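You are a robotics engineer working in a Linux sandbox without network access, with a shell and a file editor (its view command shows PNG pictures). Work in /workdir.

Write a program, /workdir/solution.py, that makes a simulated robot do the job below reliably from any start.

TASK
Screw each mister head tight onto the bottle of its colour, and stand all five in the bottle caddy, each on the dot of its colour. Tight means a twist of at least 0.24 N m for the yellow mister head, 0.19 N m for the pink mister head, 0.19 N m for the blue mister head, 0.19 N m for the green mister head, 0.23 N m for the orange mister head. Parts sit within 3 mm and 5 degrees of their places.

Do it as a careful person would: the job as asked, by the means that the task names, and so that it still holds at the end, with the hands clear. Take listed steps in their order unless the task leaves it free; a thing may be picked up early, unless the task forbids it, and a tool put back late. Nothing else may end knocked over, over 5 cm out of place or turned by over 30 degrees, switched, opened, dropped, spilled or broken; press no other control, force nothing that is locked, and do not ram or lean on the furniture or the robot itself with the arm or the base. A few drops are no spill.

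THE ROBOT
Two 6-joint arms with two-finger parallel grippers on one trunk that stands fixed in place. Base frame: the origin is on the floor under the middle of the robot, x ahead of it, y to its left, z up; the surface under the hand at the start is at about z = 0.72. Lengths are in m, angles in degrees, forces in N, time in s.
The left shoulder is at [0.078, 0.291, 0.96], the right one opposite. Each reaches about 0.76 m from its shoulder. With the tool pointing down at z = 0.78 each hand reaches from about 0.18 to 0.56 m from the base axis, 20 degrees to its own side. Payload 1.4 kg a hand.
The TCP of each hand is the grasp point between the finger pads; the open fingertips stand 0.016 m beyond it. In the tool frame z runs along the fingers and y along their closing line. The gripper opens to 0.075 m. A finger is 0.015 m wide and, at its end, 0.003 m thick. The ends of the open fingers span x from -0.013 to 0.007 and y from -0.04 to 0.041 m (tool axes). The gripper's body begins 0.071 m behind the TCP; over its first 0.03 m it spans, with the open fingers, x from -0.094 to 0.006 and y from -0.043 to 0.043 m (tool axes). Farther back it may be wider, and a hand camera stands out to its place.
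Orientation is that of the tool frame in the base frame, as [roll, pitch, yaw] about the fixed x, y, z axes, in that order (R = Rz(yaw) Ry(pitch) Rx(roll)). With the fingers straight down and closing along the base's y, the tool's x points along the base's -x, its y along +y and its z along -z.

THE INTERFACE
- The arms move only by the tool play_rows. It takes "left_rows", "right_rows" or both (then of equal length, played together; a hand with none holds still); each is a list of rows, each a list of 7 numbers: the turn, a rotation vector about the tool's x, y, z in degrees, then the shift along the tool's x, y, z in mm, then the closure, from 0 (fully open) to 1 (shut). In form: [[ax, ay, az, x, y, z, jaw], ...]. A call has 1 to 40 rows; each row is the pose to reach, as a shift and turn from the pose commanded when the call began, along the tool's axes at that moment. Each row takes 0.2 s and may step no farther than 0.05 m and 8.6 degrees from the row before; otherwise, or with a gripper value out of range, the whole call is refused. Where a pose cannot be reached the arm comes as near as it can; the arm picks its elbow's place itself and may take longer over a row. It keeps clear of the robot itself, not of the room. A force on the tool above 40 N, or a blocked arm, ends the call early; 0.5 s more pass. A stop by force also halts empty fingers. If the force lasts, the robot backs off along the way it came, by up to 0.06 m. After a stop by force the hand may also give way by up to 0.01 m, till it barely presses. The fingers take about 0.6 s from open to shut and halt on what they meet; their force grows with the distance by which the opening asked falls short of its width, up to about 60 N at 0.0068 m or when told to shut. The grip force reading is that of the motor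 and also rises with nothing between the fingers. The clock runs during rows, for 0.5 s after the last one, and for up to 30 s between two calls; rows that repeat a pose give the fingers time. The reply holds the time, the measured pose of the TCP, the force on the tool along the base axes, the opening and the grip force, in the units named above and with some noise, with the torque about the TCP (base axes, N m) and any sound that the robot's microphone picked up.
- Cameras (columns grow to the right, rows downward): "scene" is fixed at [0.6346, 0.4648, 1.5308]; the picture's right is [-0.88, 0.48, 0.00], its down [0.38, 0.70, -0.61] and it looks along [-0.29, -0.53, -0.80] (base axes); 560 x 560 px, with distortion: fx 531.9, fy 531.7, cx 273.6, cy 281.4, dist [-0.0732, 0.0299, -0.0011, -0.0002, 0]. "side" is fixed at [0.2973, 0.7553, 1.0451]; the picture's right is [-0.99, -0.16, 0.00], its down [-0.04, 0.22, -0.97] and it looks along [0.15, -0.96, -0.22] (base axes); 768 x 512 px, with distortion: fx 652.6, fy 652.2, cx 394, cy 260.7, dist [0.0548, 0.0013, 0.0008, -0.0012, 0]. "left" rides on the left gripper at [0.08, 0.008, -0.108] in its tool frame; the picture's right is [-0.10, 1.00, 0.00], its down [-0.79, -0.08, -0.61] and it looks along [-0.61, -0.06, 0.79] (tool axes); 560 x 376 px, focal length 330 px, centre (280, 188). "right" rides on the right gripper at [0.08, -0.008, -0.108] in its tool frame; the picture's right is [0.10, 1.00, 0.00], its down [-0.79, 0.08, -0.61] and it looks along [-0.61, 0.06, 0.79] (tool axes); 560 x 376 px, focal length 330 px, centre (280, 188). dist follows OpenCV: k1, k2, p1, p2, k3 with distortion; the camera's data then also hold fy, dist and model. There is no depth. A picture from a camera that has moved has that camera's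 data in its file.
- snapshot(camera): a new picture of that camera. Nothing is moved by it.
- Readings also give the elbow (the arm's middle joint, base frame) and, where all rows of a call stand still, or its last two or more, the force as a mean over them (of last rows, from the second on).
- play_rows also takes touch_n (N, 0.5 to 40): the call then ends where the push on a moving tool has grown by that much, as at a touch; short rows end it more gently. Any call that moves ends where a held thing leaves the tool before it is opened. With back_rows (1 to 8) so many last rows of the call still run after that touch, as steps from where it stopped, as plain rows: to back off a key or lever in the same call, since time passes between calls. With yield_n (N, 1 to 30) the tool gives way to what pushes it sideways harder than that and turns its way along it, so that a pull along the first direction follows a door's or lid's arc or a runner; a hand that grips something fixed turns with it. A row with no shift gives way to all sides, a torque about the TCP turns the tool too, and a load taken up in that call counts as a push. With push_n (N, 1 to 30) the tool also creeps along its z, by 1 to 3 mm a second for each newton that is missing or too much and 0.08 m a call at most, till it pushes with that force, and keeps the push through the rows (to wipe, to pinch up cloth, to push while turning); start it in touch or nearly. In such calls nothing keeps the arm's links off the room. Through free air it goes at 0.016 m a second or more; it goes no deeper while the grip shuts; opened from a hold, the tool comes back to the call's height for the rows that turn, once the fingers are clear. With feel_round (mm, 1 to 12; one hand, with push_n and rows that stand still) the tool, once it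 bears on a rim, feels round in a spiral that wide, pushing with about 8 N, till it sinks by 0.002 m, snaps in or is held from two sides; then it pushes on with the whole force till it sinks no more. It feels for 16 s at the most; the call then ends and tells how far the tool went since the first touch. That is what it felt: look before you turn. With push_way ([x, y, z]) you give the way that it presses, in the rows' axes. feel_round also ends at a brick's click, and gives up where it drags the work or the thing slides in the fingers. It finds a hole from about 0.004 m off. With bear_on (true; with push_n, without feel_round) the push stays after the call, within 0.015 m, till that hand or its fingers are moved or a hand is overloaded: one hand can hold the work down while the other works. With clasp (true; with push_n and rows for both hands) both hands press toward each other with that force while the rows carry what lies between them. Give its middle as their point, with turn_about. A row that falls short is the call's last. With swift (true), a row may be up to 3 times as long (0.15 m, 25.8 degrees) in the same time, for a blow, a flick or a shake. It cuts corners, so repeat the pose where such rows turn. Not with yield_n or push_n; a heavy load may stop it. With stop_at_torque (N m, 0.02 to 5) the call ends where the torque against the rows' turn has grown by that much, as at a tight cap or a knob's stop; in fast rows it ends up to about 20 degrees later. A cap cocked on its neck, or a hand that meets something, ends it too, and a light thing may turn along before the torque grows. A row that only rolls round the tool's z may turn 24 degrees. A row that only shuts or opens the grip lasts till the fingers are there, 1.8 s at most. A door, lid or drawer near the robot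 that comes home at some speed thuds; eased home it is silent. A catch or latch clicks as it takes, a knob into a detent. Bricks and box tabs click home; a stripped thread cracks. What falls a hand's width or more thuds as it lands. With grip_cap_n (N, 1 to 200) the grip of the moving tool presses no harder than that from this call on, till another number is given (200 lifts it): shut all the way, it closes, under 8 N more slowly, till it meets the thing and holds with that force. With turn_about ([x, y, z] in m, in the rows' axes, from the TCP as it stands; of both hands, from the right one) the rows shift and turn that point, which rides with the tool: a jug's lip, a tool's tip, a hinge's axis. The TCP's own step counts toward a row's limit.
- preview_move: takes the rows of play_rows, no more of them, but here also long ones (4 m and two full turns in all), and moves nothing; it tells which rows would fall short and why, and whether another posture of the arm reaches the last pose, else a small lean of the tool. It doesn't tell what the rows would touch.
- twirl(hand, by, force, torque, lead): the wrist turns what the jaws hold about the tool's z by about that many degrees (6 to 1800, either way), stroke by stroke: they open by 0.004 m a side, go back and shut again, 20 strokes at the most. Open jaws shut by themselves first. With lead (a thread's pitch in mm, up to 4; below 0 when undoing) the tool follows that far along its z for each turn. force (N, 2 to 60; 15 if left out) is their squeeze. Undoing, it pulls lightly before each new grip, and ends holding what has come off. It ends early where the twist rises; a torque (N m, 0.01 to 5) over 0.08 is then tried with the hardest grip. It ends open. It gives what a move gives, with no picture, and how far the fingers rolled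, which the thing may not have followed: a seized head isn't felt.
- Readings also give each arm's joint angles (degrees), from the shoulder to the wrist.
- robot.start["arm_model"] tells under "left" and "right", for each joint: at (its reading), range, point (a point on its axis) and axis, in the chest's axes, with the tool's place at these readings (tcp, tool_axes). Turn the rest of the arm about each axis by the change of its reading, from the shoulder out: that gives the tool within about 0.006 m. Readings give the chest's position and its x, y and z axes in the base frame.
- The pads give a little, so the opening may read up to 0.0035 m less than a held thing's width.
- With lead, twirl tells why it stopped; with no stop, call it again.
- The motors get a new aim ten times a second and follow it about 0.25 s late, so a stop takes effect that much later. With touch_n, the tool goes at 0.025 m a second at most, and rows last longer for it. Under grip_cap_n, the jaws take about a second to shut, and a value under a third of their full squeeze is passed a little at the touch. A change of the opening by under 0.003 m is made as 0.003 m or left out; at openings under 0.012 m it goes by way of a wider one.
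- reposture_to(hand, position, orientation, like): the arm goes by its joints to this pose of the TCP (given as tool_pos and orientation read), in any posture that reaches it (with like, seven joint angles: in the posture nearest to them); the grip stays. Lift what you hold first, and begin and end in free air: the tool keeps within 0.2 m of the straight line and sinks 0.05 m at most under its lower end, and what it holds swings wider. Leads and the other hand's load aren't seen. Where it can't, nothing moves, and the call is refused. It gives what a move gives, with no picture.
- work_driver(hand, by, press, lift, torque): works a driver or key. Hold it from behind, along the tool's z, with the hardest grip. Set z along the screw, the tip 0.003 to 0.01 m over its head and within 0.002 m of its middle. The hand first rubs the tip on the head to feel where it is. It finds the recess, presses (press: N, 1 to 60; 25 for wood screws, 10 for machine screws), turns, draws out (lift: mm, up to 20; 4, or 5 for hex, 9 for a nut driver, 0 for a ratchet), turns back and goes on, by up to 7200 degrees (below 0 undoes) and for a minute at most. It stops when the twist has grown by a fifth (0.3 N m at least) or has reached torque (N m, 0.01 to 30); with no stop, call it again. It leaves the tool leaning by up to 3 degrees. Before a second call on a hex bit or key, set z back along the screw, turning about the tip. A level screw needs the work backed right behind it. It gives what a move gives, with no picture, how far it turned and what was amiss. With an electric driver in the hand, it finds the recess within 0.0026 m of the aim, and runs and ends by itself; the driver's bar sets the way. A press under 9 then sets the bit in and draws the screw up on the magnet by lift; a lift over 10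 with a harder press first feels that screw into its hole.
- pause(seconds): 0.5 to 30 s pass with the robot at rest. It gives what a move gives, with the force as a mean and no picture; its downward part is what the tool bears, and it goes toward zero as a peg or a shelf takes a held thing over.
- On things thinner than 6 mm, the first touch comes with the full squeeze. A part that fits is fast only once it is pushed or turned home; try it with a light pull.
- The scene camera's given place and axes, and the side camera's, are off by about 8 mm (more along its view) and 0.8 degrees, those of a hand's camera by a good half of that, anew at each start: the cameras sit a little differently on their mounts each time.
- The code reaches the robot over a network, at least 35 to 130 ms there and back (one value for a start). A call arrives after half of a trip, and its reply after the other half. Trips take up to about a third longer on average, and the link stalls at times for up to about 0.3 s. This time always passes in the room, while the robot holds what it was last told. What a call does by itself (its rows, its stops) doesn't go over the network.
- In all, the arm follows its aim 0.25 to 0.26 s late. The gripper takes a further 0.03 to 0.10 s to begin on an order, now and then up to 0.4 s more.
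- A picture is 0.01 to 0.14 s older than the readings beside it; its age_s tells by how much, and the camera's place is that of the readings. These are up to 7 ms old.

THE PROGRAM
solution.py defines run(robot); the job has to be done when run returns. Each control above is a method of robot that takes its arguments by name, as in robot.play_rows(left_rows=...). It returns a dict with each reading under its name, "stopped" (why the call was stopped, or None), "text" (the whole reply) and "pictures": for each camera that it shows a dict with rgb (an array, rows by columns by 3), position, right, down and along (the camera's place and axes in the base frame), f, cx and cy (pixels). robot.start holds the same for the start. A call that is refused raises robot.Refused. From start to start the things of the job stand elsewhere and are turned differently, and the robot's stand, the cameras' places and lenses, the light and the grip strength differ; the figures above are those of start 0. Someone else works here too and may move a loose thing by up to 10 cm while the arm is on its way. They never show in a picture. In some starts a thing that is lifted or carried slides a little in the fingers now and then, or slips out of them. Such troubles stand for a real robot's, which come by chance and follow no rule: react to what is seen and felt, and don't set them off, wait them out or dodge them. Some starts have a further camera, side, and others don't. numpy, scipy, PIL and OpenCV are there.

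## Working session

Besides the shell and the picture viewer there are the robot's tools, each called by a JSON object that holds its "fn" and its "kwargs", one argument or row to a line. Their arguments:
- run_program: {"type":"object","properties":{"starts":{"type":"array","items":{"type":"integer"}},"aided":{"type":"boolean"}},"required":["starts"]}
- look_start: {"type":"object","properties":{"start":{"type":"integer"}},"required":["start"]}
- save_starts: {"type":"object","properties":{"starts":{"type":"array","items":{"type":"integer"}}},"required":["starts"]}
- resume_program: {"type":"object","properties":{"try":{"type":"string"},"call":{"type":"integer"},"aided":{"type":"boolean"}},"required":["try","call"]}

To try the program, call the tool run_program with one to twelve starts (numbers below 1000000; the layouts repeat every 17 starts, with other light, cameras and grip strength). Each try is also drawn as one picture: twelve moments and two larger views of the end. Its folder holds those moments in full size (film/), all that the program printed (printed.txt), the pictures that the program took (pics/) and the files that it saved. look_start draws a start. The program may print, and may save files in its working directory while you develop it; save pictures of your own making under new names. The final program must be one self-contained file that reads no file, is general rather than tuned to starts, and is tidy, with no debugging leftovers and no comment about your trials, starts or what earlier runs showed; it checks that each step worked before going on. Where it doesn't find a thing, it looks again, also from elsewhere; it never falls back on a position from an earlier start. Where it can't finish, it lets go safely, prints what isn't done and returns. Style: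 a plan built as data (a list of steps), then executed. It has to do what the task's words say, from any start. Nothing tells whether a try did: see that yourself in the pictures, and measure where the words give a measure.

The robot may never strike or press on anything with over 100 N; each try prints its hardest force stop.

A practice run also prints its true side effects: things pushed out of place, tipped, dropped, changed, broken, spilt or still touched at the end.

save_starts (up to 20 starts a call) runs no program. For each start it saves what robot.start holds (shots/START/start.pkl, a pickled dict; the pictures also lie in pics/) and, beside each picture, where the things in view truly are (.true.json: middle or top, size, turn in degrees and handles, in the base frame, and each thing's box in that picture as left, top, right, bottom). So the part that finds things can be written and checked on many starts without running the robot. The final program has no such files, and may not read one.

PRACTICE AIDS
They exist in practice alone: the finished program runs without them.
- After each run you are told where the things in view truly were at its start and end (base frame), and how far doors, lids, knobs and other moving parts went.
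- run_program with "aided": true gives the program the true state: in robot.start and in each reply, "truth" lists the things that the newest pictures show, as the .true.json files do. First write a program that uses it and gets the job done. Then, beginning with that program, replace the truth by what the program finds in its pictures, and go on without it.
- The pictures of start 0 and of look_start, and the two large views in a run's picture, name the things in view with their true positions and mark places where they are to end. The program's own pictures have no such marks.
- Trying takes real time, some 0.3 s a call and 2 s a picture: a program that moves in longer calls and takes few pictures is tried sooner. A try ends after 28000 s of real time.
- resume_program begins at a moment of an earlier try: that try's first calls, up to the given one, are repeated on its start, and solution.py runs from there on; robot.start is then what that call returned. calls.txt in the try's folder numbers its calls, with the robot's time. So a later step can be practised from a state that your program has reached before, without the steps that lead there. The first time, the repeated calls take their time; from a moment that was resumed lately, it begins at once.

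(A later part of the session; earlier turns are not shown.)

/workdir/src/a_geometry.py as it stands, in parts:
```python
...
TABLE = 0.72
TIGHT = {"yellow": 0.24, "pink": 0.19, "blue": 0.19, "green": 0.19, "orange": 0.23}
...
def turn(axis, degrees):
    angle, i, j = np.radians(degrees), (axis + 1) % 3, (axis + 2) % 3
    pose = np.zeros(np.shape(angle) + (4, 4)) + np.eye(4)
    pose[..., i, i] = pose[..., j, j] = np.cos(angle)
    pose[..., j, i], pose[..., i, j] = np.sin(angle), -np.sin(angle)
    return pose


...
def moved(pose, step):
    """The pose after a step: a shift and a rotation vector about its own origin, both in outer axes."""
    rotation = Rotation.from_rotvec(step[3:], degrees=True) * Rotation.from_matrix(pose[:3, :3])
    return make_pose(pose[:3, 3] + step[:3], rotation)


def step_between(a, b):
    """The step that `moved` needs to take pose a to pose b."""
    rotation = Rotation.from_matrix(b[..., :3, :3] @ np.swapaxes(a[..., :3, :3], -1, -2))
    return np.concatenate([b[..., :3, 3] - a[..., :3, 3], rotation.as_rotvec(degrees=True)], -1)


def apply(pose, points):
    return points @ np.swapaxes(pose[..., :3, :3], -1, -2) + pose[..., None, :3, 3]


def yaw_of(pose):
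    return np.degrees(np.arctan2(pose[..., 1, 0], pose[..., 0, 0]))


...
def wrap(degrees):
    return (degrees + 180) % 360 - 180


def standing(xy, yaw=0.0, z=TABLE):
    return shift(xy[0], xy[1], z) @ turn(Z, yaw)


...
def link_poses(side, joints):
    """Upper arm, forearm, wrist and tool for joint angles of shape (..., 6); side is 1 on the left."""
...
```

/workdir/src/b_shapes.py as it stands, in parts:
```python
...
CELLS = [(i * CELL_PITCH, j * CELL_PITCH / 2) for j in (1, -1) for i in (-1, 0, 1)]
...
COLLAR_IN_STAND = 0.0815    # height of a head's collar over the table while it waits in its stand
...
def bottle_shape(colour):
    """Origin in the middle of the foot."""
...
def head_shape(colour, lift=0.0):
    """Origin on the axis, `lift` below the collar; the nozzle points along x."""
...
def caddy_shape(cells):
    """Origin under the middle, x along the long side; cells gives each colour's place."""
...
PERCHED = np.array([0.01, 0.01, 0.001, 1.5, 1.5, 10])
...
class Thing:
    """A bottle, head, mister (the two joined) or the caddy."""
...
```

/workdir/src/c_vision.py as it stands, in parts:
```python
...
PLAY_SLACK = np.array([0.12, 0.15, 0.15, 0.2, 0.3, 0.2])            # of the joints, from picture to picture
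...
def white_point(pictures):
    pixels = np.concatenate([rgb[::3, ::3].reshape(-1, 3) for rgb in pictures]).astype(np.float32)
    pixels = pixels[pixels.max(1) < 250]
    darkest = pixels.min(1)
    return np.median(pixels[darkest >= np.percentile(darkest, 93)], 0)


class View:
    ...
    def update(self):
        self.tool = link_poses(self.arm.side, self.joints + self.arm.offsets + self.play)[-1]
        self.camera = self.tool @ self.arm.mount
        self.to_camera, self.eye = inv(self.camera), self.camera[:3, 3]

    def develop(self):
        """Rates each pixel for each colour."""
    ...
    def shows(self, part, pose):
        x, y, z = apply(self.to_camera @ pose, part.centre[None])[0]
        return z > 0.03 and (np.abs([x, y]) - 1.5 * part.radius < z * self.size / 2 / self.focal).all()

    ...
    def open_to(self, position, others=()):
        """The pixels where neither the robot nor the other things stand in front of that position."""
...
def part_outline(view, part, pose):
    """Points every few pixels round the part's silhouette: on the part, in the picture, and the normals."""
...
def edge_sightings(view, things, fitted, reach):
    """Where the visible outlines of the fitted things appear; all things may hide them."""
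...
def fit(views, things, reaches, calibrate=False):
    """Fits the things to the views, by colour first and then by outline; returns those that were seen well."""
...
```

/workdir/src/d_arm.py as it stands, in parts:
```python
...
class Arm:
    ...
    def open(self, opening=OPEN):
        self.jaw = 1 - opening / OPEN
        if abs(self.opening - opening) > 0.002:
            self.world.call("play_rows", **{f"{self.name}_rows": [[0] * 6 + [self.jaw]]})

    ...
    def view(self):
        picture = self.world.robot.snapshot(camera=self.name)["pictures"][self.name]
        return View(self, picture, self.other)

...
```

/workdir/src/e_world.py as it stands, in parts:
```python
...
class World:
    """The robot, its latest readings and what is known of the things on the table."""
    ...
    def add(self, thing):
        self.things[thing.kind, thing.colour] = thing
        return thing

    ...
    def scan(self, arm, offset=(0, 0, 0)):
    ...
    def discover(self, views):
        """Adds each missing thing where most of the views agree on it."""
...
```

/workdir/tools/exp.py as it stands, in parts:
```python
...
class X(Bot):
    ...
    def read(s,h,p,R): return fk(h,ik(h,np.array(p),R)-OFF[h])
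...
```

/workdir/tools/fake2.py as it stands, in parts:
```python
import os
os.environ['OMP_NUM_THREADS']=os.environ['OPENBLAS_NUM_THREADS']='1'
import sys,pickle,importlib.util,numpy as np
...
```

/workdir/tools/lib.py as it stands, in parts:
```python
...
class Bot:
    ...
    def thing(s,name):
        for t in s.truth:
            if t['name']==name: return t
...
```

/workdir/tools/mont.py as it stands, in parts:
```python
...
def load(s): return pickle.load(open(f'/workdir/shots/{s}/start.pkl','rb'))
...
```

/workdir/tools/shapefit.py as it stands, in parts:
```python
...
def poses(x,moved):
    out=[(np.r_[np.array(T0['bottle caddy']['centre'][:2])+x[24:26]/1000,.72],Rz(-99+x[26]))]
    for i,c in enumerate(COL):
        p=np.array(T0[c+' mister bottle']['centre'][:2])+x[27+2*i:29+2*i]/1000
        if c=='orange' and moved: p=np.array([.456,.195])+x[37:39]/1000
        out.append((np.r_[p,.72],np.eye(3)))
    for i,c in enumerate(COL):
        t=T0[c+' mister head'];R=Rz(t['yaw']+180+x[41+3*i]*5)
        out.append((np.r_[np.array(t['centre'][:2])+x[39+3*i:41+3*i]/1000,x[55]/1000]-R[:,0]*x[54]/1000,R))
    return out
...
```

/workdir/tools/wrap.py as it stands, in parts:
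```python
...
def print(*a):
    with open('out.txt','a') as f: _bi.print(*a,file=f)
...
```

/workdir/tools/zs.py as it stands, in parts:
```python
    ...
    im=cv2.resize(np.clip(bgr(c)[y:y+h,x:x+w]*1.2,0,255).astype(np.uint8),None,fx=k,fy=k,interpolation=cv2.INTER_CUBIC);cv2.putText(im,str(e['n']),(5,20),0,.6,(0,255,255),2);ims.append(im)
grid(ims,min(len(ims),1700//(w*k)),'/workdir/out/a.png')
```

```bash
cd /workdir; cat runs/012_start10[34]/out.txt; cat > tools/dev.py <<'EOF'
import os,sys,glob,pickle,time,json
os.environ['OMP_NUM_THREADS']=os.environ['OPENBLAS_NUM_THREADS']='1'
for _f in sorted(glob.glob('/workdir/src/[a-z]_*.py')): exec(compile(open(_f).read(),_f,'exec'))
cv2.setNumThreads(1)
np.set_printoptions(precision=4,suppress=True,linewidth=190)
def rundir(r): return glob.glob(f'/workdir/runs/{r}*')[0]
def records(r):
    f=open(rundir(r)+'/rec.pkl','rb');out=[]
    for _ in range(5000):
        try: out.append(pickle.load(f))
        except Exception: break
    return out[0],out[1:]
class End(BaseException): pass
class Replay:
    class Refused(Exception): pass
    def __init__(s,r,stop=None):
        s.start,s.rec=records(r);s.n=0;s.stop=stop;s.truth={t['name']:t for t in s.start.get('truth') or []}
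    def __getattr__(s,name):
        def f(**k):
            if s.n>=len(s.rec) or s.n==s.stop: raise End('end')
            nm,a,r=s.rec[s.n];s.n+=1
            if nm!=name: raise End(f'mismatch at {s.n}: {nm} {name}')
            s.truth.update({t['name']:t for t in r.get('truth') or []})
            return r
        return f
def grid(ims,n,path='/workdir/out/a.png',scale=1):
    ims=list(ims);h=max(i.shape[0] for i in ims);w=max(i.shape[1] for i in ims)
    ims=[cv2.copyMakeBorder(i,0,h-i.shape[0],0,w-i.shape[1],0) for i in ims]
    while len(ims)%n: ims.append(np.zeros_like(ims[0]))
    g=np.vstack([np.hstack(ims[i:i+n]) for i in range(0,len(ims),n)])
    if scale!=1: g=cv2.resize(g,None,fx=scale,fy=scale,interpolation=cv2.INTER_AREA if scale<1 else cv2.INTER_CUBIC)
    cv2.imwrite(path,g)
def bgr(rgb,t=None,gain=1.15):
    im=np.ascontiguousarray(np.clip(rgb[:,:,::-1]*gain,0,255).astype(np.uint8))
    if t is not None: cv2.putText(im,str(t),(5,368),0,.6,(0,255,255),2)
    return im
def overlay(view,things,t=None,fingers=False):
    im=bgr(view.rgb,t)
    for th in things:
        for p in th.shape.parts:
            if p.colour and view.shows(p,th.pose):
                for u in part_outline(view,p,th.pose)[:,3:5]: cv2.circle(im,tuple((u*16).astype(int)),12,(0,0,255),-1,cv2.LINE_AA,4)
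    if fingers:
        m=view.open_to(np.array([0,0,-5.]));im[cv2.Canny((m*255).astype(np.uint8),50,100)>0]=(255,255,0)
    return im
def true_xy(truth,th):
    t=truth.get('bottle caddy' if th.kind=='caddy' else f'{th.colour} mister '+('head' if th.kind=='head' else 'bottle'))
    if t is None: return np.full(2,np.nan),np.nan
    c=np.array(t['centre'][:2]);y=t['yaw']
    if th.kind=='head': c=c+turn(Z,y)[:2,0]*.012;y+=180
    return c,y
EOF
cat > tools/t1.py <<'EOF'
exec(open('/workdir/tools/dev.py').read())
ims=[]
for r in sorted(glob.glob('/workdir/runs/012_*')):
    st,rec=records(os.path.basename(r));P=[x[2]['pictures'][x[1]['camera']]['rgb'] for x in rec if x[0]=='snapshot']
    ims+=[bgr(P[7],r[-3:],1)[:260],bgr(P[11],None,1)[:260]]
grid(ims,4,scale=.72)
EOF
python3 tools/t1.py
```

```text
calls 32 real 24 cpu 1
calls 32 real 24 cpu 1
```

View /workdir/out/a.png

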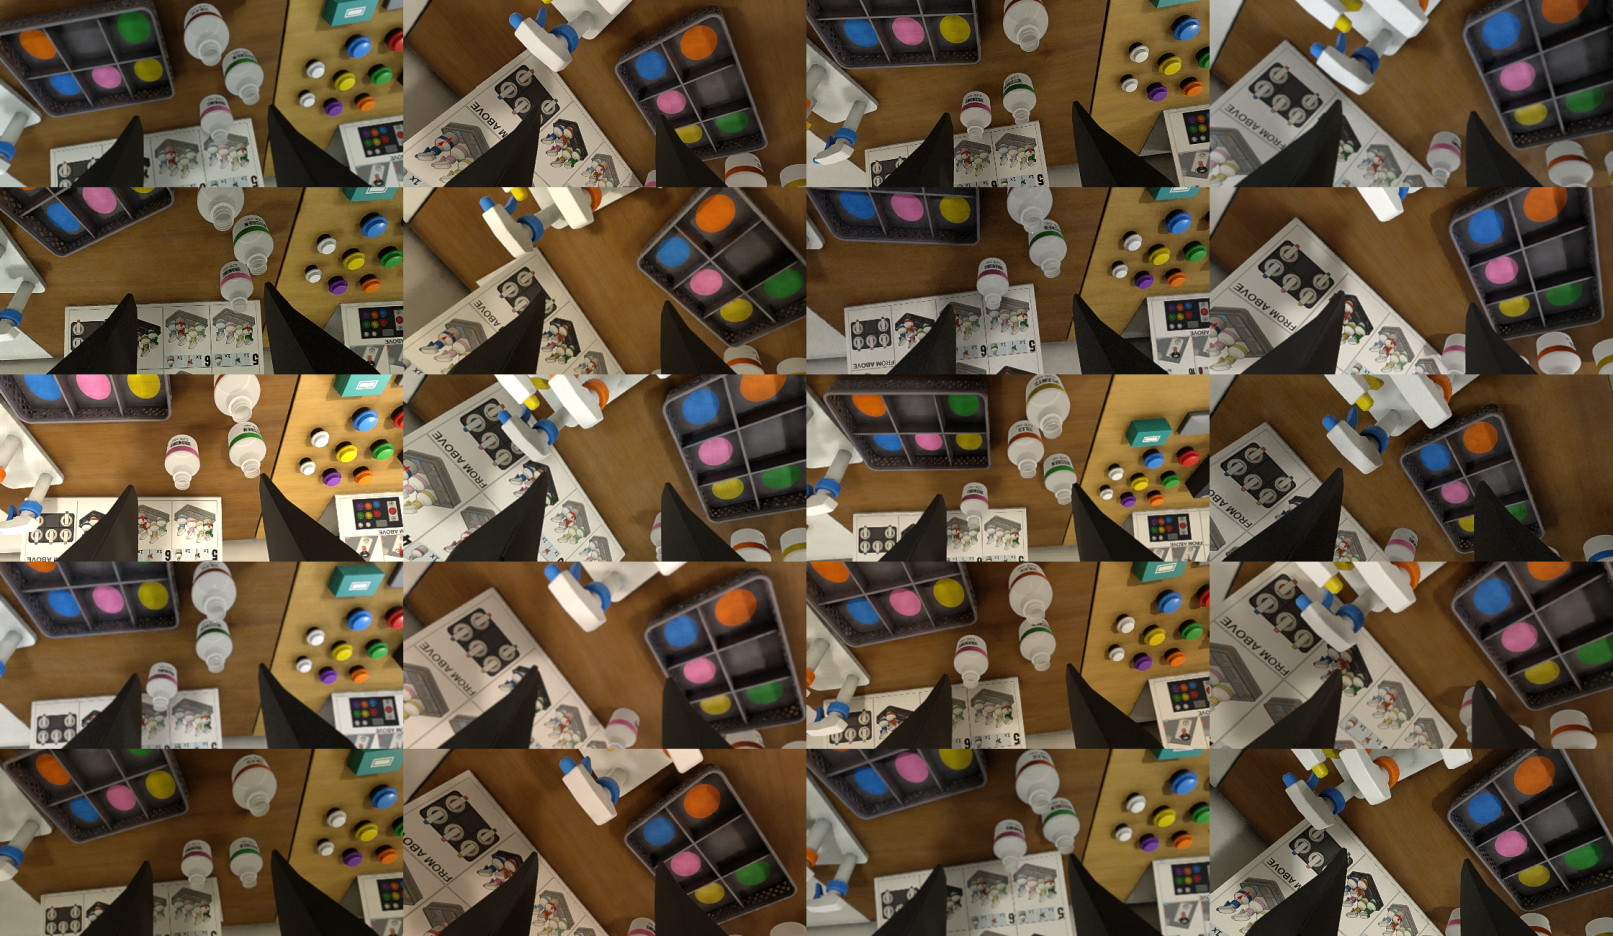

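```bash
cd /workdir; cat > tools/t2.py <<'EOF'
exec(open('/workdir/tools/dev.py').read())
def survey(r):
    rb=Replay(r);w=World(rb);views=[];t0=time.time()
    for arm in w.arms:
        views+=w.scan(arm);arm.white=white_point([v.rgb for v in views if v.arm is arm])
    for v in views: v.develop()
    t1=time.time();w.discover(views);t2=time.time()
    e0={k:(th.xy-true_xy(rb.truth,th)[0])*1000 for k,th in w.things.items()}
    seen=fit(views,list(w.things.values()),(60,24,8),calibrate=True);t3=time.time()
    print(r,'time %.1f %.1f %.1f'%(t1-t0,t2-t1,t3-t2),'found',len(w.things),'seen',len(seen),'first err',[int(norm(e)) for e in e0.values()])
    E=np.array([(th.xy-true_xy(rb.truth,th)[0])*1000 for th in w.things.values()])
    print('    err',norm(E,axis=1).round(1),'mean',E.mean(0).round(1),'yaw',[int(wrap(yaw_of(th.pose)-true_xy(rb.truth,th)[1])) for th in w.things.values() if th.kind!='bottle'])
    for a in w.arms: print('    ',a.name,(a.calibration*([1]*6+[1000]*3+[1]*3)).round(1),a.white.round())
    return w,views
if __name__=='__main__':
    for r in sys.argv[1:] or sorted(os.listdir('/workdir/runs'))[10:20]: w,views=survey(r)
    grid([overlay(v,w.things.values(),i,True) for i,v in enumerate(views)],4,scale=.75)
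EOF
timeout 550 python3 tools/t2.py
```

```text
012_start103 time 0.8 48.5 6.8 found 11 seen 11 first err [39, 9, 6, 20, 32, 7, 37, 11, 6, 9, 9]
    err [10.1 11.6 10.6 14.7  8.6  9.6 12.3 14.   8.8 11.9  9.8] mean [-2.4  9.8] yaw [1, 1, 1, 1, 1, 1]
     left [-0.9  1.2 -0.3  2.9  2.2 -2.1 -2.5 -1.7  4.1 -0.4  0.5  0.2] [186. 192. 183.]
     right [ 2.1 -0.   0.2 -1.5  1.7 -0.4  3.3  1.3 -4.8 -0.4  0.1 -0.1] [189. 178. 160.]
012_start104 time 0.7 38.2 3.8 found 11 seen 11 first err [12, 8, 11, 22, 15, 14, 9, 20, 13, 22, 5]
    err [1.4 2.7 1.5 0.9 2.4 2.9 1.4 1.8 1.4 2.6 2. ] mean [0.1 1.3] yaw [0, 0, 0, 0, 0, 0]
     left [ 0.3  0.1  0.1 -0.3  0.4 -4.9  0.5 -1.  -1.2  0.1 -0.2  0.3] [200. 194. 177.]
     right [-0.8 -0.1  0.2  0.1 -0.4  5.  -2.2  3.6  4.5 -0.2 -0.6  0.2] [176. 176. 173.]
012_start105 time 0.4 38.4 6.3 found 11 seen 11 first err [20, 27, 6, 14, 2, 9, 17, 13, 9, 19, 27]
    err [6.2 7.  5.4 7.7 5.1 5.9 5.2 7.8 5.6 7.1 5.4] mean [ 5.7 -2. ] yaw [0, 0, 0, 0, 0, 0]
     left [ 0.2 -0.   0.1 -1.6  0.8  1.6 -7.1  0.9  3.5 -0.1 -0.1 -0.1] [190. 192. 177.]
     right [ 0.3  0.2  0.2 -0.9  1.6 -2.5  1.9 -0.4 -5.4  0.   0.3 -0.1] [212. 199. 171.]
012_start106 time 0.7 37.3 5.0 found 11 seen 11 first err [13, 21, 21, 3, 8, 21, 14, 18, 13, 28, 8]
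    err [ 9.4 13.6  6.6 14.2  5.2 12.8  7.1 14.2  5.  13.2  6.7] mean [ 8.1 -4.7] yaw [-1, -1, -1, -1, -1, -1]
     left [ 1.5 -0.2  0.1 -3.3  2.4  0.3  4.  -2.1 -2.9 -0.   0.1  0.1] [172. 168. 159.]
     right [-1.9 -0.2  0.7 -0.7 -1.6  2.3 -0.5  3.3 -0.2  0.1  0.2  0. ] [203. 199. 188.]
012_start107 time 0.5 38.8 3.9 found 11 seen 11 first err [14, 15, 28, 13, 11, 4, 25, 6, 15, 19, 12]
    err [7.8 7.2 9.6 8.7 9.8 6.1 9.4 7.7 9.8 6.8 9.9] mean [8.  2.5] yaw [0, 0, 0, 0, 0, 1]
     left [-0.4  0.5 -0.3 -0.9  1.   2.1 -2.7  1.6 -0.4 -0.5 -0.  -0.2] [236. 222. 198.]
     right [ 1.3 -0.2  0.1 -2.9  1.6 -1.3  0.8 -0.9 -8.8 -0.1  0.1 -0.1] [219. 215. 198.]
012_start108 time 0.7 44.0 6.2 found 11 seen 11 first err [16, 32, 14, 26, 14, 17, 17, 28, 13, 34, 18]
    err [12.8 15.5 13.8 19.8  7.2 13.3 12.7 20.7 10.7 16.5 10.4] mean [  4.1 -11.7] yaw [-2, -2, -2, -2, -2, -2]
     left [ 2.3 -0.4  0.7 -3.7  1.2  0.6 -0.1 -0.   4.8 -0.1  0.1 -0. ] [215. 207. 188.]
     right [-2.   0.5 -0.2  2.1  0.3  1.  -9.2  0.8 10.  -0.5 -0.4  0.1] [168. 165. 153.]
012_start109 time 0.7 31.5 3.5 found 10 seen 10 first err [12, 35, 32, 13, 16, 34, 6, 19, 24, 11]
    err [4.5 4.7 5.8 4.7 4.5 4.4 4.5 4.9 5.4 4.6] mean [-4.7 -0.9] yaw [0, 0, 0, 0, 0, 88]
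     left [-0.2  0.4  0.4  0.8  0.1  2.3  1.   1.6 -4.3 -0.2  0.1 -0.2] [210. 207. 199.]
     right [ 1.   0.1  0.3  0.6  2.6 -2.3 -1.   1.6  6.4  0.1 -0.3 -0.2] [204. 186. 168.]
012_start110 time 0.6 46.9 6.8 found 11 seen 11 first err [25, 9, 18, 7, 15, 24, 8, 9, 24, 32, 13]
    err [ 7.6  8.2 11.3 10.8  9.3  6.3 12.5 11.2  9.8  9.3 10.9] mean [1.  8.8] yaw [1, 0, 0, 1, 0, 0]
     left [-1.2  0.4  0.2  1.   0.8 -2.8  2.8  0.6 -6.2 -0.3  0.2  0.2] [193. 179. 157.]
     right [ 1.4 -0.3  0.8 -3.2  0.5  4.  -4.6  1.5  7.6  0.   0.5  0.2] [191. 181. 163.]
012_start111 time 0.6 38.6 5.7 found 11 seen 11 first err [9, 49, 9, 60, 10, 17, 22, 23, 11, 71, 8]
    err [12.3  7.6 18.6 14.4 14.6  5.7 17.  13.1 17.6  9.7 15.4] mean [-8.9 -8.9] yaw [-1, -1, -1, -1, -1, -2]
     left [ 0.4  0.2  0.4  0.6 -2.6 -2.8  1.5 -4.9 -2.7 -0.1 -0.1  0.3] [168. 159. 136.]
     right [-1.5  0.9 -0.6  5.2  0.9 -0.7  2.8  3.4 -0.1 -0.3 -0.2 -0.2] [192. 170. 145.]
012_start112 time 0.6 38.8 3.9 found 11 seen 10 first err [15, 15, 12, 8, 14, 24, 10, 5, 16, 435, 19]
    err [  5.9   8.    5.    8.2   4.8   7.    4.7   8.6   4.5 435.1   4.5] mean [ 13.3 -40.9] yaw [0, 0, 0, 0, 0, 0]
     left [ 0.7  0.1  0.3 -2.5  0.7 -0.5  0.7  1.5  1.4  0.1 -0.3 -0. ] [176. 172. 158.]
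     right [ 0.7  0.6 -0.7 -0.4  2.7 -0.8  2.8  2.3 -8.2 -0.2  0.  -0.1] [187. 183. 166.]
```

```bash
cd /workdir; cat > tools/t3.py <<'EOF'
exec(open('/workdir/tools/dev.py').read())
def load(r):
    rb=Replay(r);w=World(rb);views=[]
    for arm in w.arms:
        views+=w.scan(arm);arm.white=white_point([v.rgb for v in views if v.arm is arm])
    for v in views: v.develop()
    w.cells={'green':CELLS[3],'orange':CELLS[5],'yellow':CELLS[0],'pink':CELLS[1],'blue':CELLS[2]}
    for th in [Thing('caddy',None,caddy_shape(w.cells),None)]+[t for c in TIGHT for t in(Thing('bottle',c,bottle_shape(c),None),Thing('head',c,head_shape(c),None,PERCHED))]:
        xy,yaw=true_xy(rb.truth,th);th.pose=standing(xy,yaw,TABLE+COLLAR_IN_STAND*(th.kind=='head'));w.add(th)
    return rb,w,views
if __name__=='__main__':
  for r in sys.argv[1:]:
    rb,w,views=load(r);T=list(w.things.values())
    print([x[2]['pictures'][x[1]['camera']].get('age_s') for x in rb.rec if x[0]=='snapshot'])
    for th in T: th.slack=th.slack*[.05,.05,1,1,1,1]
    for k in range(3):
        if k==1:
            for th in T: th.slack=th.slack*[200,200,1,1,1,1]
        seen=fit(views,T,(60,24,8) if k==0 else (8,),calibrate=True)
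        E=np.array([(th.xy-true_xy(rb.truth,th)[0])*1000 for th in T]);print('    err',norm(E,axis=1).round(1),'mean',E.mean(0).round(1))
        for a in w.arms: print('    ',a.name,(a.calibration*([1]*6+[1000]*3+[1]*3)).round(1),a.white.round())
        if k==0: print(np.array([v.play for v in views]).round(2).T)
    grid([overlay(v,w.things.values(),i,True) for i,v in enumerate(views)],4,scale=.75)
EOF
timeout 550 python3 tools/t3.py 012_start103 012_start108
```

```text
[0.131, 0.102, 0.109, 0.107, 0.118, 0.122, 0.118, 0.125, 0.105, 0.122, 0.109, 0.115, 0.121, 0.124, 0.119]
    err [0.6 0.7 0.5 0.3 0.5 0.8 0.6 0.6 1.2 0.5 0.4] mean [-0.1  0.1]
     left [-0.   2.8 -2.4  3.3  2.1 -2.5 -2.6 -1.7  5.2 -0.6  0.6  0.2] [186. 192. 183.]
     right [ 1.  -0.9  2.  -2.4  1.7 -0.2  3.1  1.2 -7.5 -0.4  0.1 -0.1] [189. 178. 160.]
[[ 0.08  0.07 -0.2  -0.06 -0.19  0.09  0.24 -0.02 -0.19 -0.06  0.11  0.05  0.04 -0.05  0.12]
 [ 0.43  0.08  0.35 -0.25 -0.09 -0.1  -0.41  0.01 -0.42  0.02  0.16  0.1   0.19 -0.1   0.05]
 [ 0.25  0.02  0.3  -0.04 -0.1  -0.05 -0.35 -0.05 -0.18  0.05 -0.07  0.16  0.1   0.03 -0.07]
 [-0.39  0.    0.14  0.28  0.14  0.07 -0.09 -0.12 -0.05 -0.03 -0.19  0.18 -0.    0.01  0.06]
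 [-0.39 -0.23  0.47  0.1   0.75  0.07 -0.36 -0.37 -0.24 -0.22  0.43 -0.13  0.11  0.14 -0.06]
 [ 0.15  0.03 -0.35 -0.05 -0.06  0.11 -0.09  0.23 -0.14  0.17 -0.01  0.02 -0.01  0.15 -0.18]]
    err [14.1 15.5 15.  20.  11.9 12.8 16.9 18.9 12.6 16.1 13.7] mean [-3.2 13.5]
     left [-1.2  0.6  0.5  2.7  2.2 -2.  -2.5 -1.8  3.7 -0.4  0.5  0.2] [186. 192. 183.]
     right [ 2.5  0.4 -0.6 -1.1  1.7 -0.4  3.4  1.2 -3.5 -0.5  0.1 -0.1] [189. 178. 160.]
    err [14.2 15.6 15.  20.1 12.  12.9 16.9 19.  12.6 16.2 13.8] mean [-3.3 13.6]
     left [-1.2  0.6  0.5  2.7  2.2 -2.  -2.5 -1.8  3.7 -0.4  0.5  0.2] [186. 192. 183.]
     right [ 2.5  0.4 -0.6 -1.1  1.7 -0.4  3.3  1.3 -3.5 -0.5  0.1 -0.1] [189. 178. 160.]
[0.02, 0.037, 0.049, 0.028, 0.032, 0.03, 0.036, 0.028, 0.026, 0.03, 0.022, 0.027, 0.031, 0.041, 0.024]
    err [0.1 1.  1.2 0.8 1.  0.4 0.6 0.7 0.9 0.2 0.5] mean [ 0. -0.]
     left [ 1.6 -2.2  3.7 -4.6  1.4  1.9 -0.7 -0.4  1.3 -0.   0.1 -0.1] [215. 207. 188.]
     right [-0.8  1.7 -2.2  3.1  0.4  0.2 -9.5  0.8 11.8 -0.5 -0.3  0. ] [168. 165. 153.]
[[-0.07  0.01  0.14  0.09  0.13 -0.   -0.11 -0.18  0.12  0.05 -0.1   0.19 -0.04 -0.02 -0.2 ]
 [-0.55 -0.17 -0.03  0.48  0.27  0.04  0.12 -0.16  0.06  0.04 -0.07 -0.1   0.01 -0.12  0.18]
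 [-0.21 -0.11 -0.12  0.19  0.15 -0.1   0.23 -0.01 -0.1  -0.13  0.27 -0.24  0.03 -0.12  0.29]
 [ 0.29  0.11 -0.05 -0.26 -0.24 -0.39  0.23  0.27 -0.2  -0.36  0.56 -0.05  0.11  0.09 -0.1 ]
 [-0.53  0.12 -0.09  0.43 -0.25  0.16 -0.13  0.31  0.08 -0.05  0.4  -0.18 -0.04 -0.16 -0.03]
 [ 0.18  0.02 -0.08 -0.25  0.07 -0.02  0.04  0.06  0.11  0.09  0.   -0.14 -0.03  0.11 -0.15]]
    err [19.2 22.  20.1 28.2 12.1 19.  19.4 28.9 16.1 23.7 16.2] mean [  5.3 -18. ]
     left [ 2.7  0.5 -0.4 -3.4  1.1  0.5 -0.2  0.1  5.4 -0.2  0.1 -0. ] [215. 207. 188.]
     right [-2.7  0.1  0.6  1.8  0.3  0.9 -9.   0.9  8.7 -0.5 -0.5  0. ] [168. 165. 153.]
    err [19.3 22.1 20.2 28.4 12.2 19.1 19.5 29.  16.2 23.8 16.3] mean [  5.3 -18.1]
     left [ 2.7  0.5 -0.4 -3.4  1.1  0.5 -0.2  0.1  5.4 -0.2  0.1 -0. ] [215. 207. 188.]
     right [-2.7  0.1  0.6  1.8  0.3  0.9 -9.   0.9  8.6 -0.5 -0.5  0. ] [168. 165. 153.]
```

View /workdir/out/a.png

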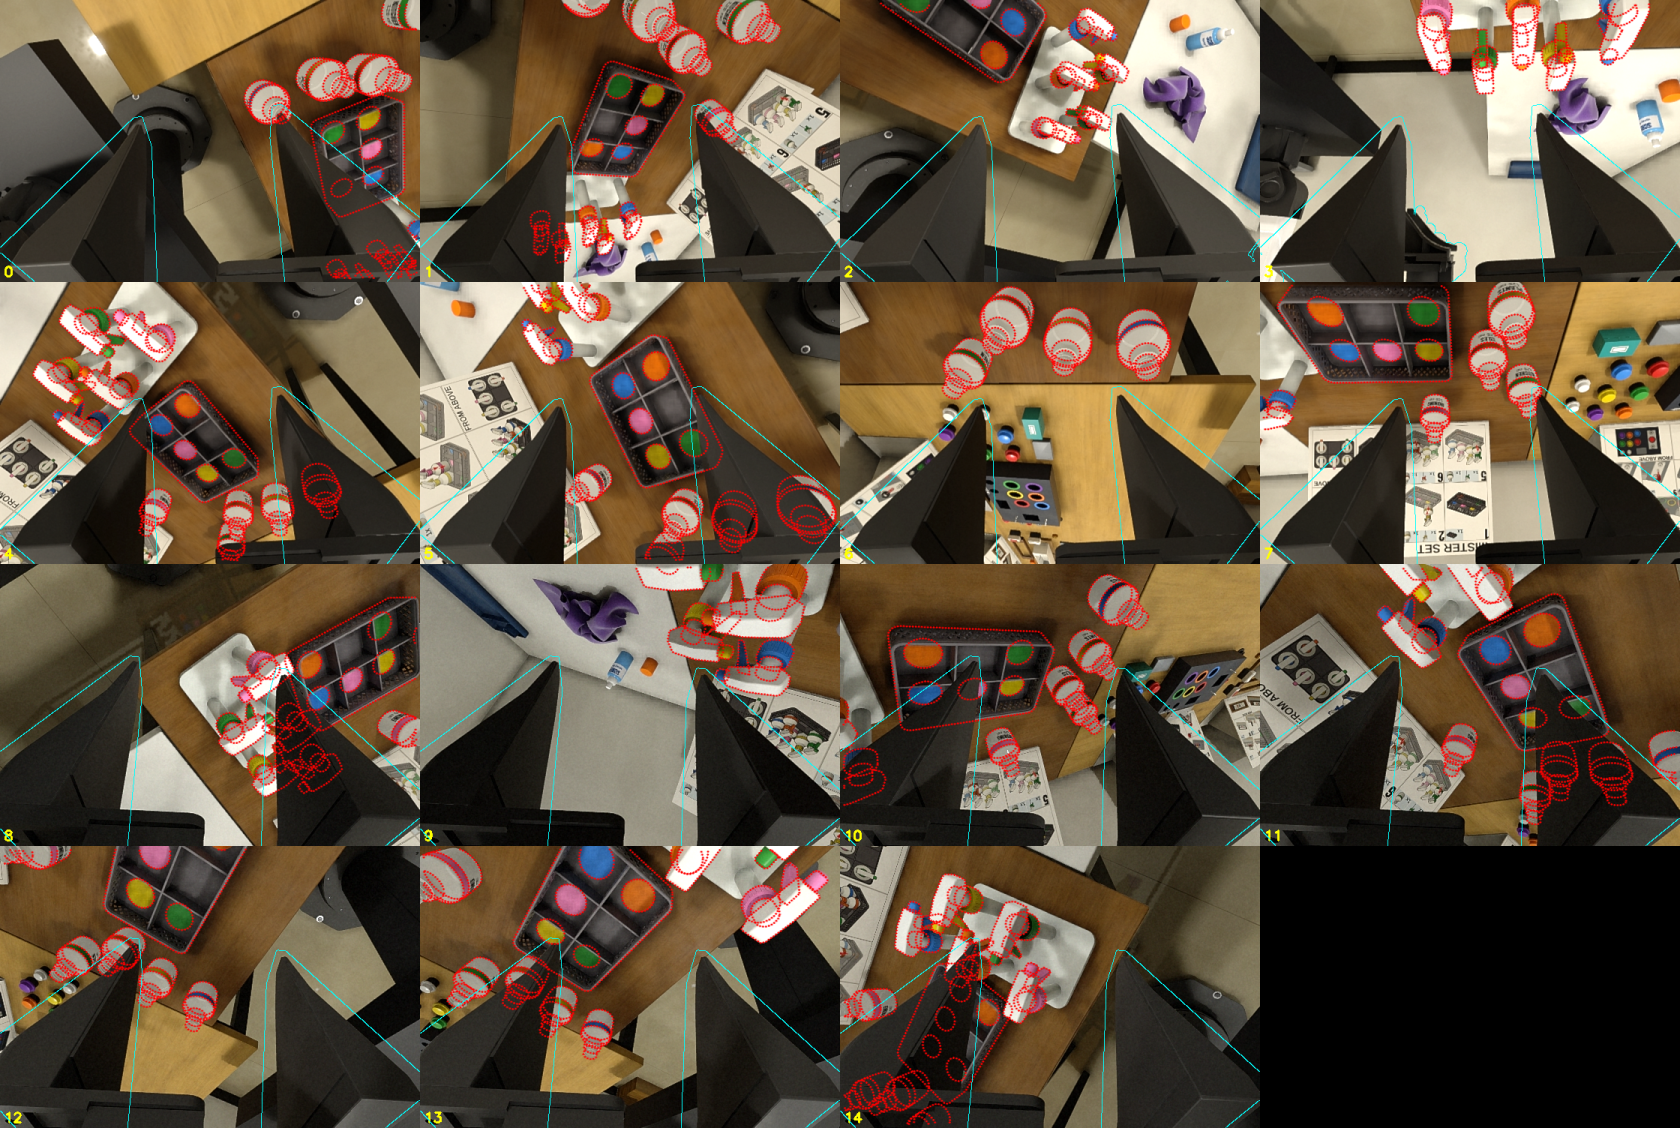

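```bash
cd /workdir; cat > tools/t4.py <<'EOF'
__name__='x'
exec(open('/workdir/tools/t3.py').read())
out={}
for r in sorted(os.listdir('/workdir/runs'))[10:20]:
    rb,w,views=load(r);T=list(w.things.values())
    for th in T: th.slack=th.slack*[.03,.03,1,1,1,1]
    PLAY_SLACK[:]=.3;fit(views,T,(60,24,8),calibrate=True)
    PLAY_SLACK[:]=3;fit(views,T,(5,),calibrate=False)
    for v in views:
        H=np.zeros((6,6));n=0
        for s in edge_sightings(v,T,set(T),3):
            W=apply(s.thing.pose,s.points);L=apply(v.to_camera,W);pull=(np.c_[s.normals,-(s.normals*L[:,:2]).sum(1)/L[:,2]]*v.focal/L[:,2:])@v.camera[:3,:3].T
            J=np.c_[pull,np.radians(np.cross(W-v.eye,pull))];H+=J.T@J/1.5**2;n+=len(W)
        out.setdefault((r[-3:],v.arm.side),[]).append((v.joints,v.arm.given_mount,v.camera,H,v.arm.calibration))
pickle.dump(out,open('/workdir/out/cams.pkl','wb'))
for key in [('108',1),('108',-1),('103',1)]:
    print(key)
    for q,m,C,H,cal in out[key]:
        T0=link_poses(key[1],q)[-1];T1=C@inv(moved(m,cal[6:]));e=step_between(T0,T1);R=T0[:3,:3]
        print(q.round(),'base',(e*([1000]*3+[1]*3)).round(1),'tool',(R.T@e[:3]*1000).round(1),(R.T@e[3:]).round(1),'sd',(np.sqrt(np.diag(inv(H)))[:3]*1000).max().round(1))
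EOF
timeout 550 python3 tools/t4.py
```

```text
('108', 1)
[   7.  -24.  126.   71.   98. -104.] base [-1.2 -1.7  0.1  0.1 -4.3  0.7] tool [-1.9 -0.5 -0.4] [-3.9  1.6 -1.2] sd 1.3
[ 27.   1. 105.  61.  99. -39.] base [-0.8 -6.1 -0.1 -0.6 -3.7  0.7] tool [-5.2 -3.3 -0.4] [-3.2 -1.9 -1. ] sd 1.0
[ 68.  10.  95.  52. 122. -80.] base [-10.3 -12.2   1.4  -2.8  -2.8   0.8] tool [-13.8   5.1  -6.3] [-3.3  1.1 -2.1] sd 1.9
[ 40.  47.  41.  77.  62. -45.] base [ -3.  -11.8  -3.9  -0.5  -3.2   0.5] tool [-8.1 -2.4  9.6] [-3.  -0.5  1.2] sd 1.1
[45. 25. 72. 77. 80. 96.] base [ -5.1 -11.1  -5.9  -1.   -3.    0.7] tool [10.6 -2.6  8.2] [ 3.  -1.2 -0.1] sd 0.7
[21. 14. 99. 50. 60. 81.] base [-4.4 -8.3 -2.8  0.2 -3.1  0.7] tool [7.2 1.  6.5] [ 2.4 -1.8  1.2] sd 1.6
[ 17.  22.  84.  72. 100. 105.] base [-1.7 -5.1 -1.7 -0.3 -3.4  0.4] tool [5.3 1.7 0.7] [ 3.3  0.2 -1. ] sd 1.2
[22.  7. 96. 63. 96. 22.] base [-0.2 -4.4 -1.7 -0.1 -3.5  1. ] tool [ 0.7 -4.4  1.6] [-0.1 -3.5 -1.1] sd 1.1
('108', -1)
[  7.   2. 112.  69.  69.  38.] base [ 2.5 -3.1  3.  -0.6  2.2 -0.9] tool [-2.8 -0.4 -4.1] [1.4 1.2 1.6] sd 0.8
[ 41.  27.  83.  76. 134.  63.] base [ 3.  -4.8  0.3 -1.2  1.1 -0.8] tool [-3.3 -2.7  3.7] [ 1.6  0.7 -0.6] sd 0.7
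[42. 15. 97. 41. 73. 39.] base [ 2.3 -9.7 -4.4 -2.3  2.1 -1.2] tool [ -0.7 -10.8  -0.8] [2.3 1.6 1.8] sd 1.2
[ 36.  39.  60.  72. 102. -15.] base [-0.5 -6.  -0.  -1.4  1.9 -0.7] tool [ 4.9 -3.5  0.4] [-0.5  2.4  0.2] sd 0.4
[ 48.  30.  66.  69.  93. -62.] base [  2.5 -10.8  -2.7  -2.1   1.9  -0.9] tool [11.2  1.8  1.5] [-2.4  1.6  0.7] sd 1.2
[ 35.  32.  68.  69.  86. -85.] base [ 0.6 -9.3 -1.3 -1.6  2.1 -1. ] tool [ 8.4  4.2 -0.2] [-2.5  0.6  1.2] sd 0.4
[ 55.  -4. 126.  52. 127. -54.] base [ 3.5 -8.4 -0.8 -1.7  1.4 -0.7] tool [7.7 0.5 4.9] [-1.8  1.2 -0.8] sd 0.6
('103', 1)
[   8.  -23.  125.   71.   98. -103.] base [-1.1  1.2 -3.7  2.8  3.7 -1.9] tool [ 0.2 -1.7  3.7] [4.  1.2 2.7] sd 1.3
[ 27.   1. 105.  61.  99. -39.] base [ 1.7  6.2 -2.4  4.1  2.8 -2.1] tool [5.1 3.4 3. ] [1.  4.2 3.2] sd 1.0
[ 67.  12.  94.  53. 122. -80.] base [ 7.9  5.5 -6.8  6.6 -0.4 -1.3] tool [ 5.7 -3.4  9.8] [3.4 2.8 5.1] sd 1.6
[ 40.  47.  42.  76.  63. -45.] base [  1.7  10.1 -12.8   3.9   0.5  -1.8] tool [15.   3.3  5.7] [1.1 4.1 0.8] sd 1.6
[45. 26. 71. 78. 80. 96.] base [  3.8   9.6 -11.9   4.4   0.4  -2.2] tool [-11.8   4.    9.7] [-3.5 -3.   1.8] sd 0.7
[21. 14. 98. 50. 61. 81.] base [  1.1   2.3 -13.3   3.6   1.4  -1.4] tool [-7.8  5.2  9.8] [-3.6 -1.8  0.7] sd 1.1
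[ 17.  21.  86.  70. 100. 106.] base [-2.4  2.7 -4.8  3.   2.6 -2.7] tool [-1.9  2.9  4.9] [-2.2 -2.7  3.4] sd 1.0
[22.  7. 96. 63. 96. 22.] base [ 0.1  7.1 -5.   3.4  2.8 -1.8] tool [1.1 7.1 4.9] [-2.9  2.8  2.6] sd 1.0
```

```bash
cd /workdir; cat > tools/t5.py <<'EOF'
exec(open('/workdir/tools/dev.py').read())
D=pickle.load(open('/workdir/out/cams.pkl','rb'))
def design(side,q,m,cal):
    T=link_poses(side,q+cal[:6]);C=T[-1]@moved(m,cal[6:]);Jq=step_between(C,link_poses(side,q+cal[:6]+.01*np.eye(6))[-1]@moved(m,cal[6:])).T/.01
    B={'off':(Jq,2.),'mount':(np.kron(np.eye(2),T[-1][:3,:3]),[.006]*3+[.4]*3),'base':(np.eye(6)[:,:3],.01),'scale':(Jq*(q-[30,15,90,65,90,0]),.02)}
    r=C[:3,3]-[.06,.3*side,.96];B['tilt']=(np.array([np.r_[np.radians(np.cross(e,r)),e] for e in np.eye(3)[:2]]).T,1.)
    z=np.zeros((3,3))
    B['upper']=(np.vstack([T[0][:3,:3],z]),.005);B['fore']=(np.vstack([T[1][:3,:3],z]),.005);B['wrist']=(np.vstack([T[2][:3,:3],z]),.005)
    tau=-Jq[2]*100;B['grav']=(Jq*tau,1.)
    B['sin']=(np.c_[Jq*np.sin(np.radians(q)),Jq*np.cos(np.radians(q))],1.)
    for j in range(6): B[f'scale{j+1}']=(B['scale'][0][:,j:j+1],.02);B[f'grav{j+1}']=(B['grav'][0][:,j:j+1],1.)
    return C,Jq,B
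def ev(names,play=np.full(6,.12),show=False,shared=()):
    tot=0;chi=0;n=0;S=[]
    for key,V in D.items():
        A=[];y=[];Cv=[];G=[]
        for q,m,Ct,H,cal in V:
            C,Jq,B=design(key[1],q,m,cal);y.append(step_between(C,Ct)+Jq@cal[:6]+B['mount'][0]@cal[6:])
            A.append(np.hstack([B[k][0]*B[k][1] for k in names]));Cv.append(inv(H)+Jq@np.diag(play**2)@Jq.T+np.diag([.0003]*3+[.03]*3)**2)
        from scipy.linalg import block_diag
        A=np.vstack(A);y=np.concatenate(y);N=block_diag(*Cv);K=N+A@A.T;a=np.linalg.solve(K,y)
        tot+=y@a+np.linalg.slogdet(K)[1];chi+=y@a;n+=len(y)
        if show: print(key,(A.T@a*np.concatenate([np.broadcast_to(B[k][1],B[k][0].shape[1])*np.where(np.array(B[k][1])<.03,1000,1) for k in names])).round(1),round(y@a))
    return round(tot),round(chi/n,2)
base=['off','mount']
if __name__=='__main__':
    print('base',ev(base))
    for k in ['base','scale','tilt','upper','fore','wrist','grav','sin']+[f'{a}{j}' for a in('scale','grav') for j in range(1,7)]: print(k,ev(base+[k]))
EOF
timeout 550 python3 tools/t5.py
```

```text
base (-3342, np.float64(3.44))
base (-5294, np.float64(0.99))
scale (-3867, np.float64(2.37))
tilt (-3747, np.float64(2.85))
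upper (-3616, np.float64(2.96))
fore (-4474, np.float64(2.02))
wrist (-4521, np.float64(1.93))
grav (-3684, np.float64(2.95))
sin (-3872, np.float64(2.28))
scale1 (-3412, np.float64(3.28))
scale2 (-3695, np.float64(2.97))
scale3 (-3457, np.float64(3.22))
scale4 (-3433, np.float64(3.28))
scale5 (-3360, np.float64(3.34))
scale6 (-3254, np.float64(3.4))
grav1 (-3342, np.float64(3.44))
grav2 (-3596, np.float64(3.11))
grav3 (-3337, np.float64(3.43))
grav4 (-3385, np.float64(3.37))
grav5 (-3358, np.float64(3.4))
grav6 (-3347, np.float64(3.42))
```

```bash
cd /workdir; cat > tools/t6.py <<'EOF'
__name__='x'
exec(open('/workdir/tools/t5.py').read())
b=['off','mount','base'];print(ev(b,show=True))
for k in ['scale','tilt','upper','fore','wrist','grav','sin']+[f'{a}{j}' for a in('scale','grav') for j in range(1,7)]: print(k,ev(b+[k])[0],end='; ')
for j in range(6):
    print('\nplay',j+1,[ev(b,np.where(np.arange(6)==j,s,.12))[0] for s in(.02,.06,.2,.35)],end='')
EOF
timeout 550 python3 tools/t6.py
```

```text
('103', 1) [ 0.3  0.5 -0.7  4.2  2.3 -2.3 -2.1 -1.8  2.1 -0.4  0.4  0.1 11.1 -4.6 -8.9] 67
('103', -1) [ 0.5 -0.   0.1 -1.4  1.7 -0.7  3.4  1.6 -5.2 -0.4  0.1 -0.  -6.7  0.7 -1.2] 57
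('104', 1) [-0.2  0.1 -0.5  0.4  0.4 -5.1  0.9 -1.1 -2.9  0.1 -0.3  0.2 -1.6 -4.7 -4.8] 45
('104', -1) [-0.3 -0.1  0.1  0.3 -0.3  5.1 -2.3  3.4  3.8 -0.2 -0.7  0.2  2.7 -3.8 -1.7] 35
('105', 1) [-0.1 -0.1  0.4 -1.9  0.8  1.8 -7.3  1.1  3.2 -0.1 -0.1 -0.1 -6.8  0.   0.6] 26
('105', -1) [ 0.6  0.1  0.  -0.6  1.7 -2.7  1.8 -0.3 -6.  -0.   0.4 -0.1 -3.2  0.8 -1.7] 55
('106', 1) [  0.4   0.   -0.2  -3.2   2.4   0.5   4.   -1.9  -3.9  -0.    0.1   0.  -13.7  -1.5  -1.3] 44
('106', -1) [-0.5 -0.1  0.5 -0.6 -1.6  2.4 -0.6  3.5 -0.1  0.1  0.3  0.1 -0.8 -3.7 -0.3] 28
('107', 1) [ 0.   0.3  0.2 -1.1  1.   2.2 -2.6  1.9 -1.1 -0.4 -0.  -0.1 -5.  -0.8  0.4] 31
('107', -1) [  0.7   0.1  -0.4  -2.7   1.6  -1.5   0.6  -0.8  -8.7  -0.1   0.1  -0.1 -12.3   0.4  -0.6] 34
('108', 1) [ -0.    0.1  -0.8  -2.7   1.1   0.5  -0.2   0.3   4.1  -0.2   0.1  -0.  -16.3  -3.1  -5.3] 45
('108', -1) [-0.  -0.2  0.2  2.6  0.3  0.9 -9.3  0.8  7.5 -0.4 -0.5  0.  10.9 -0.7 -5.1] 38
('109', 1) [-0.4  0.3 -0.   1.2  0.1  2.3  1.4  1.9 -5.8 -0.2  0.  -0.1  4.4 -0.6 -3.8] 50
('109', -1) [ 0.9 -0.2  0.   1.2  2.6 -2.5 -1.1  1.9  5.3  0.1 -0.4 -0.1  5.1  2.1 -4.5] 41
('110', 1) [-0.2 -0.1 -0.1  1.8  0.8 -3.   3.8  0.6 -8.5 -0.3  0.   0.1  6.4 -3.6 -6.4] 53
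('110', -1) [  0.   -0.    0.3  -3.1   0.5   3.9  -4.7   1.6   9.    0.    0.6   0.1 -11.1  -1.1   0.4] 42
('111', 1) [-1.   0.3 -0.3  1.2 -2.6 -2.9  1.7 -5.2 -4.2 -0.1 -0.2  0.2  1.7  0.1 -4.3] 62
('111', -1) [ 0.1  0.1 -0.6  6.   0.9 -0.7  3.   3.4 -2.7 -0.3 -0.3 -0.1 20.5  1.3 -7.7] 62
('112', 1) [-0.1  0.2 -0.1 -2.1  0.6 -0.7  0.9  1.8  0.5  0.1 -0.4  0.  -9.  -3.  -2.9] 34
('112', -1) [ 0.7  0.1  0.6 -1.1  2.7 -1.4  2.9  2.9 -9.4 -0.2 -0.1 -0.1 -1.5  3.2  1.6] 39
(-5294, np.float64(0.99))
scale -5130; tilt -5474; upper -5222; fore -5254; wrist -5219; grav -5302; sin -5083; scale1 -5232; scale2 -5286; scale3 -5262; scale4 -5292; scale5 -5295; scale6 -5186; grav1 -5294; grav2 -5298; grav3 -5286; grav4 -5290; grav5 -5309; grav6 -5295; 
play 1 [-5274, -5299, -5242, -5139]
play 2 [-5223, -5256, -5296, -5244]
play 3 [-5264, -5277, -5287, -5232]
play 4 [-5303, -5302, -5271, -5211]
play 5 [-5086, -5172, -5362, -5364]
play 6 [-5252, -5274, -5277, -5206]
```

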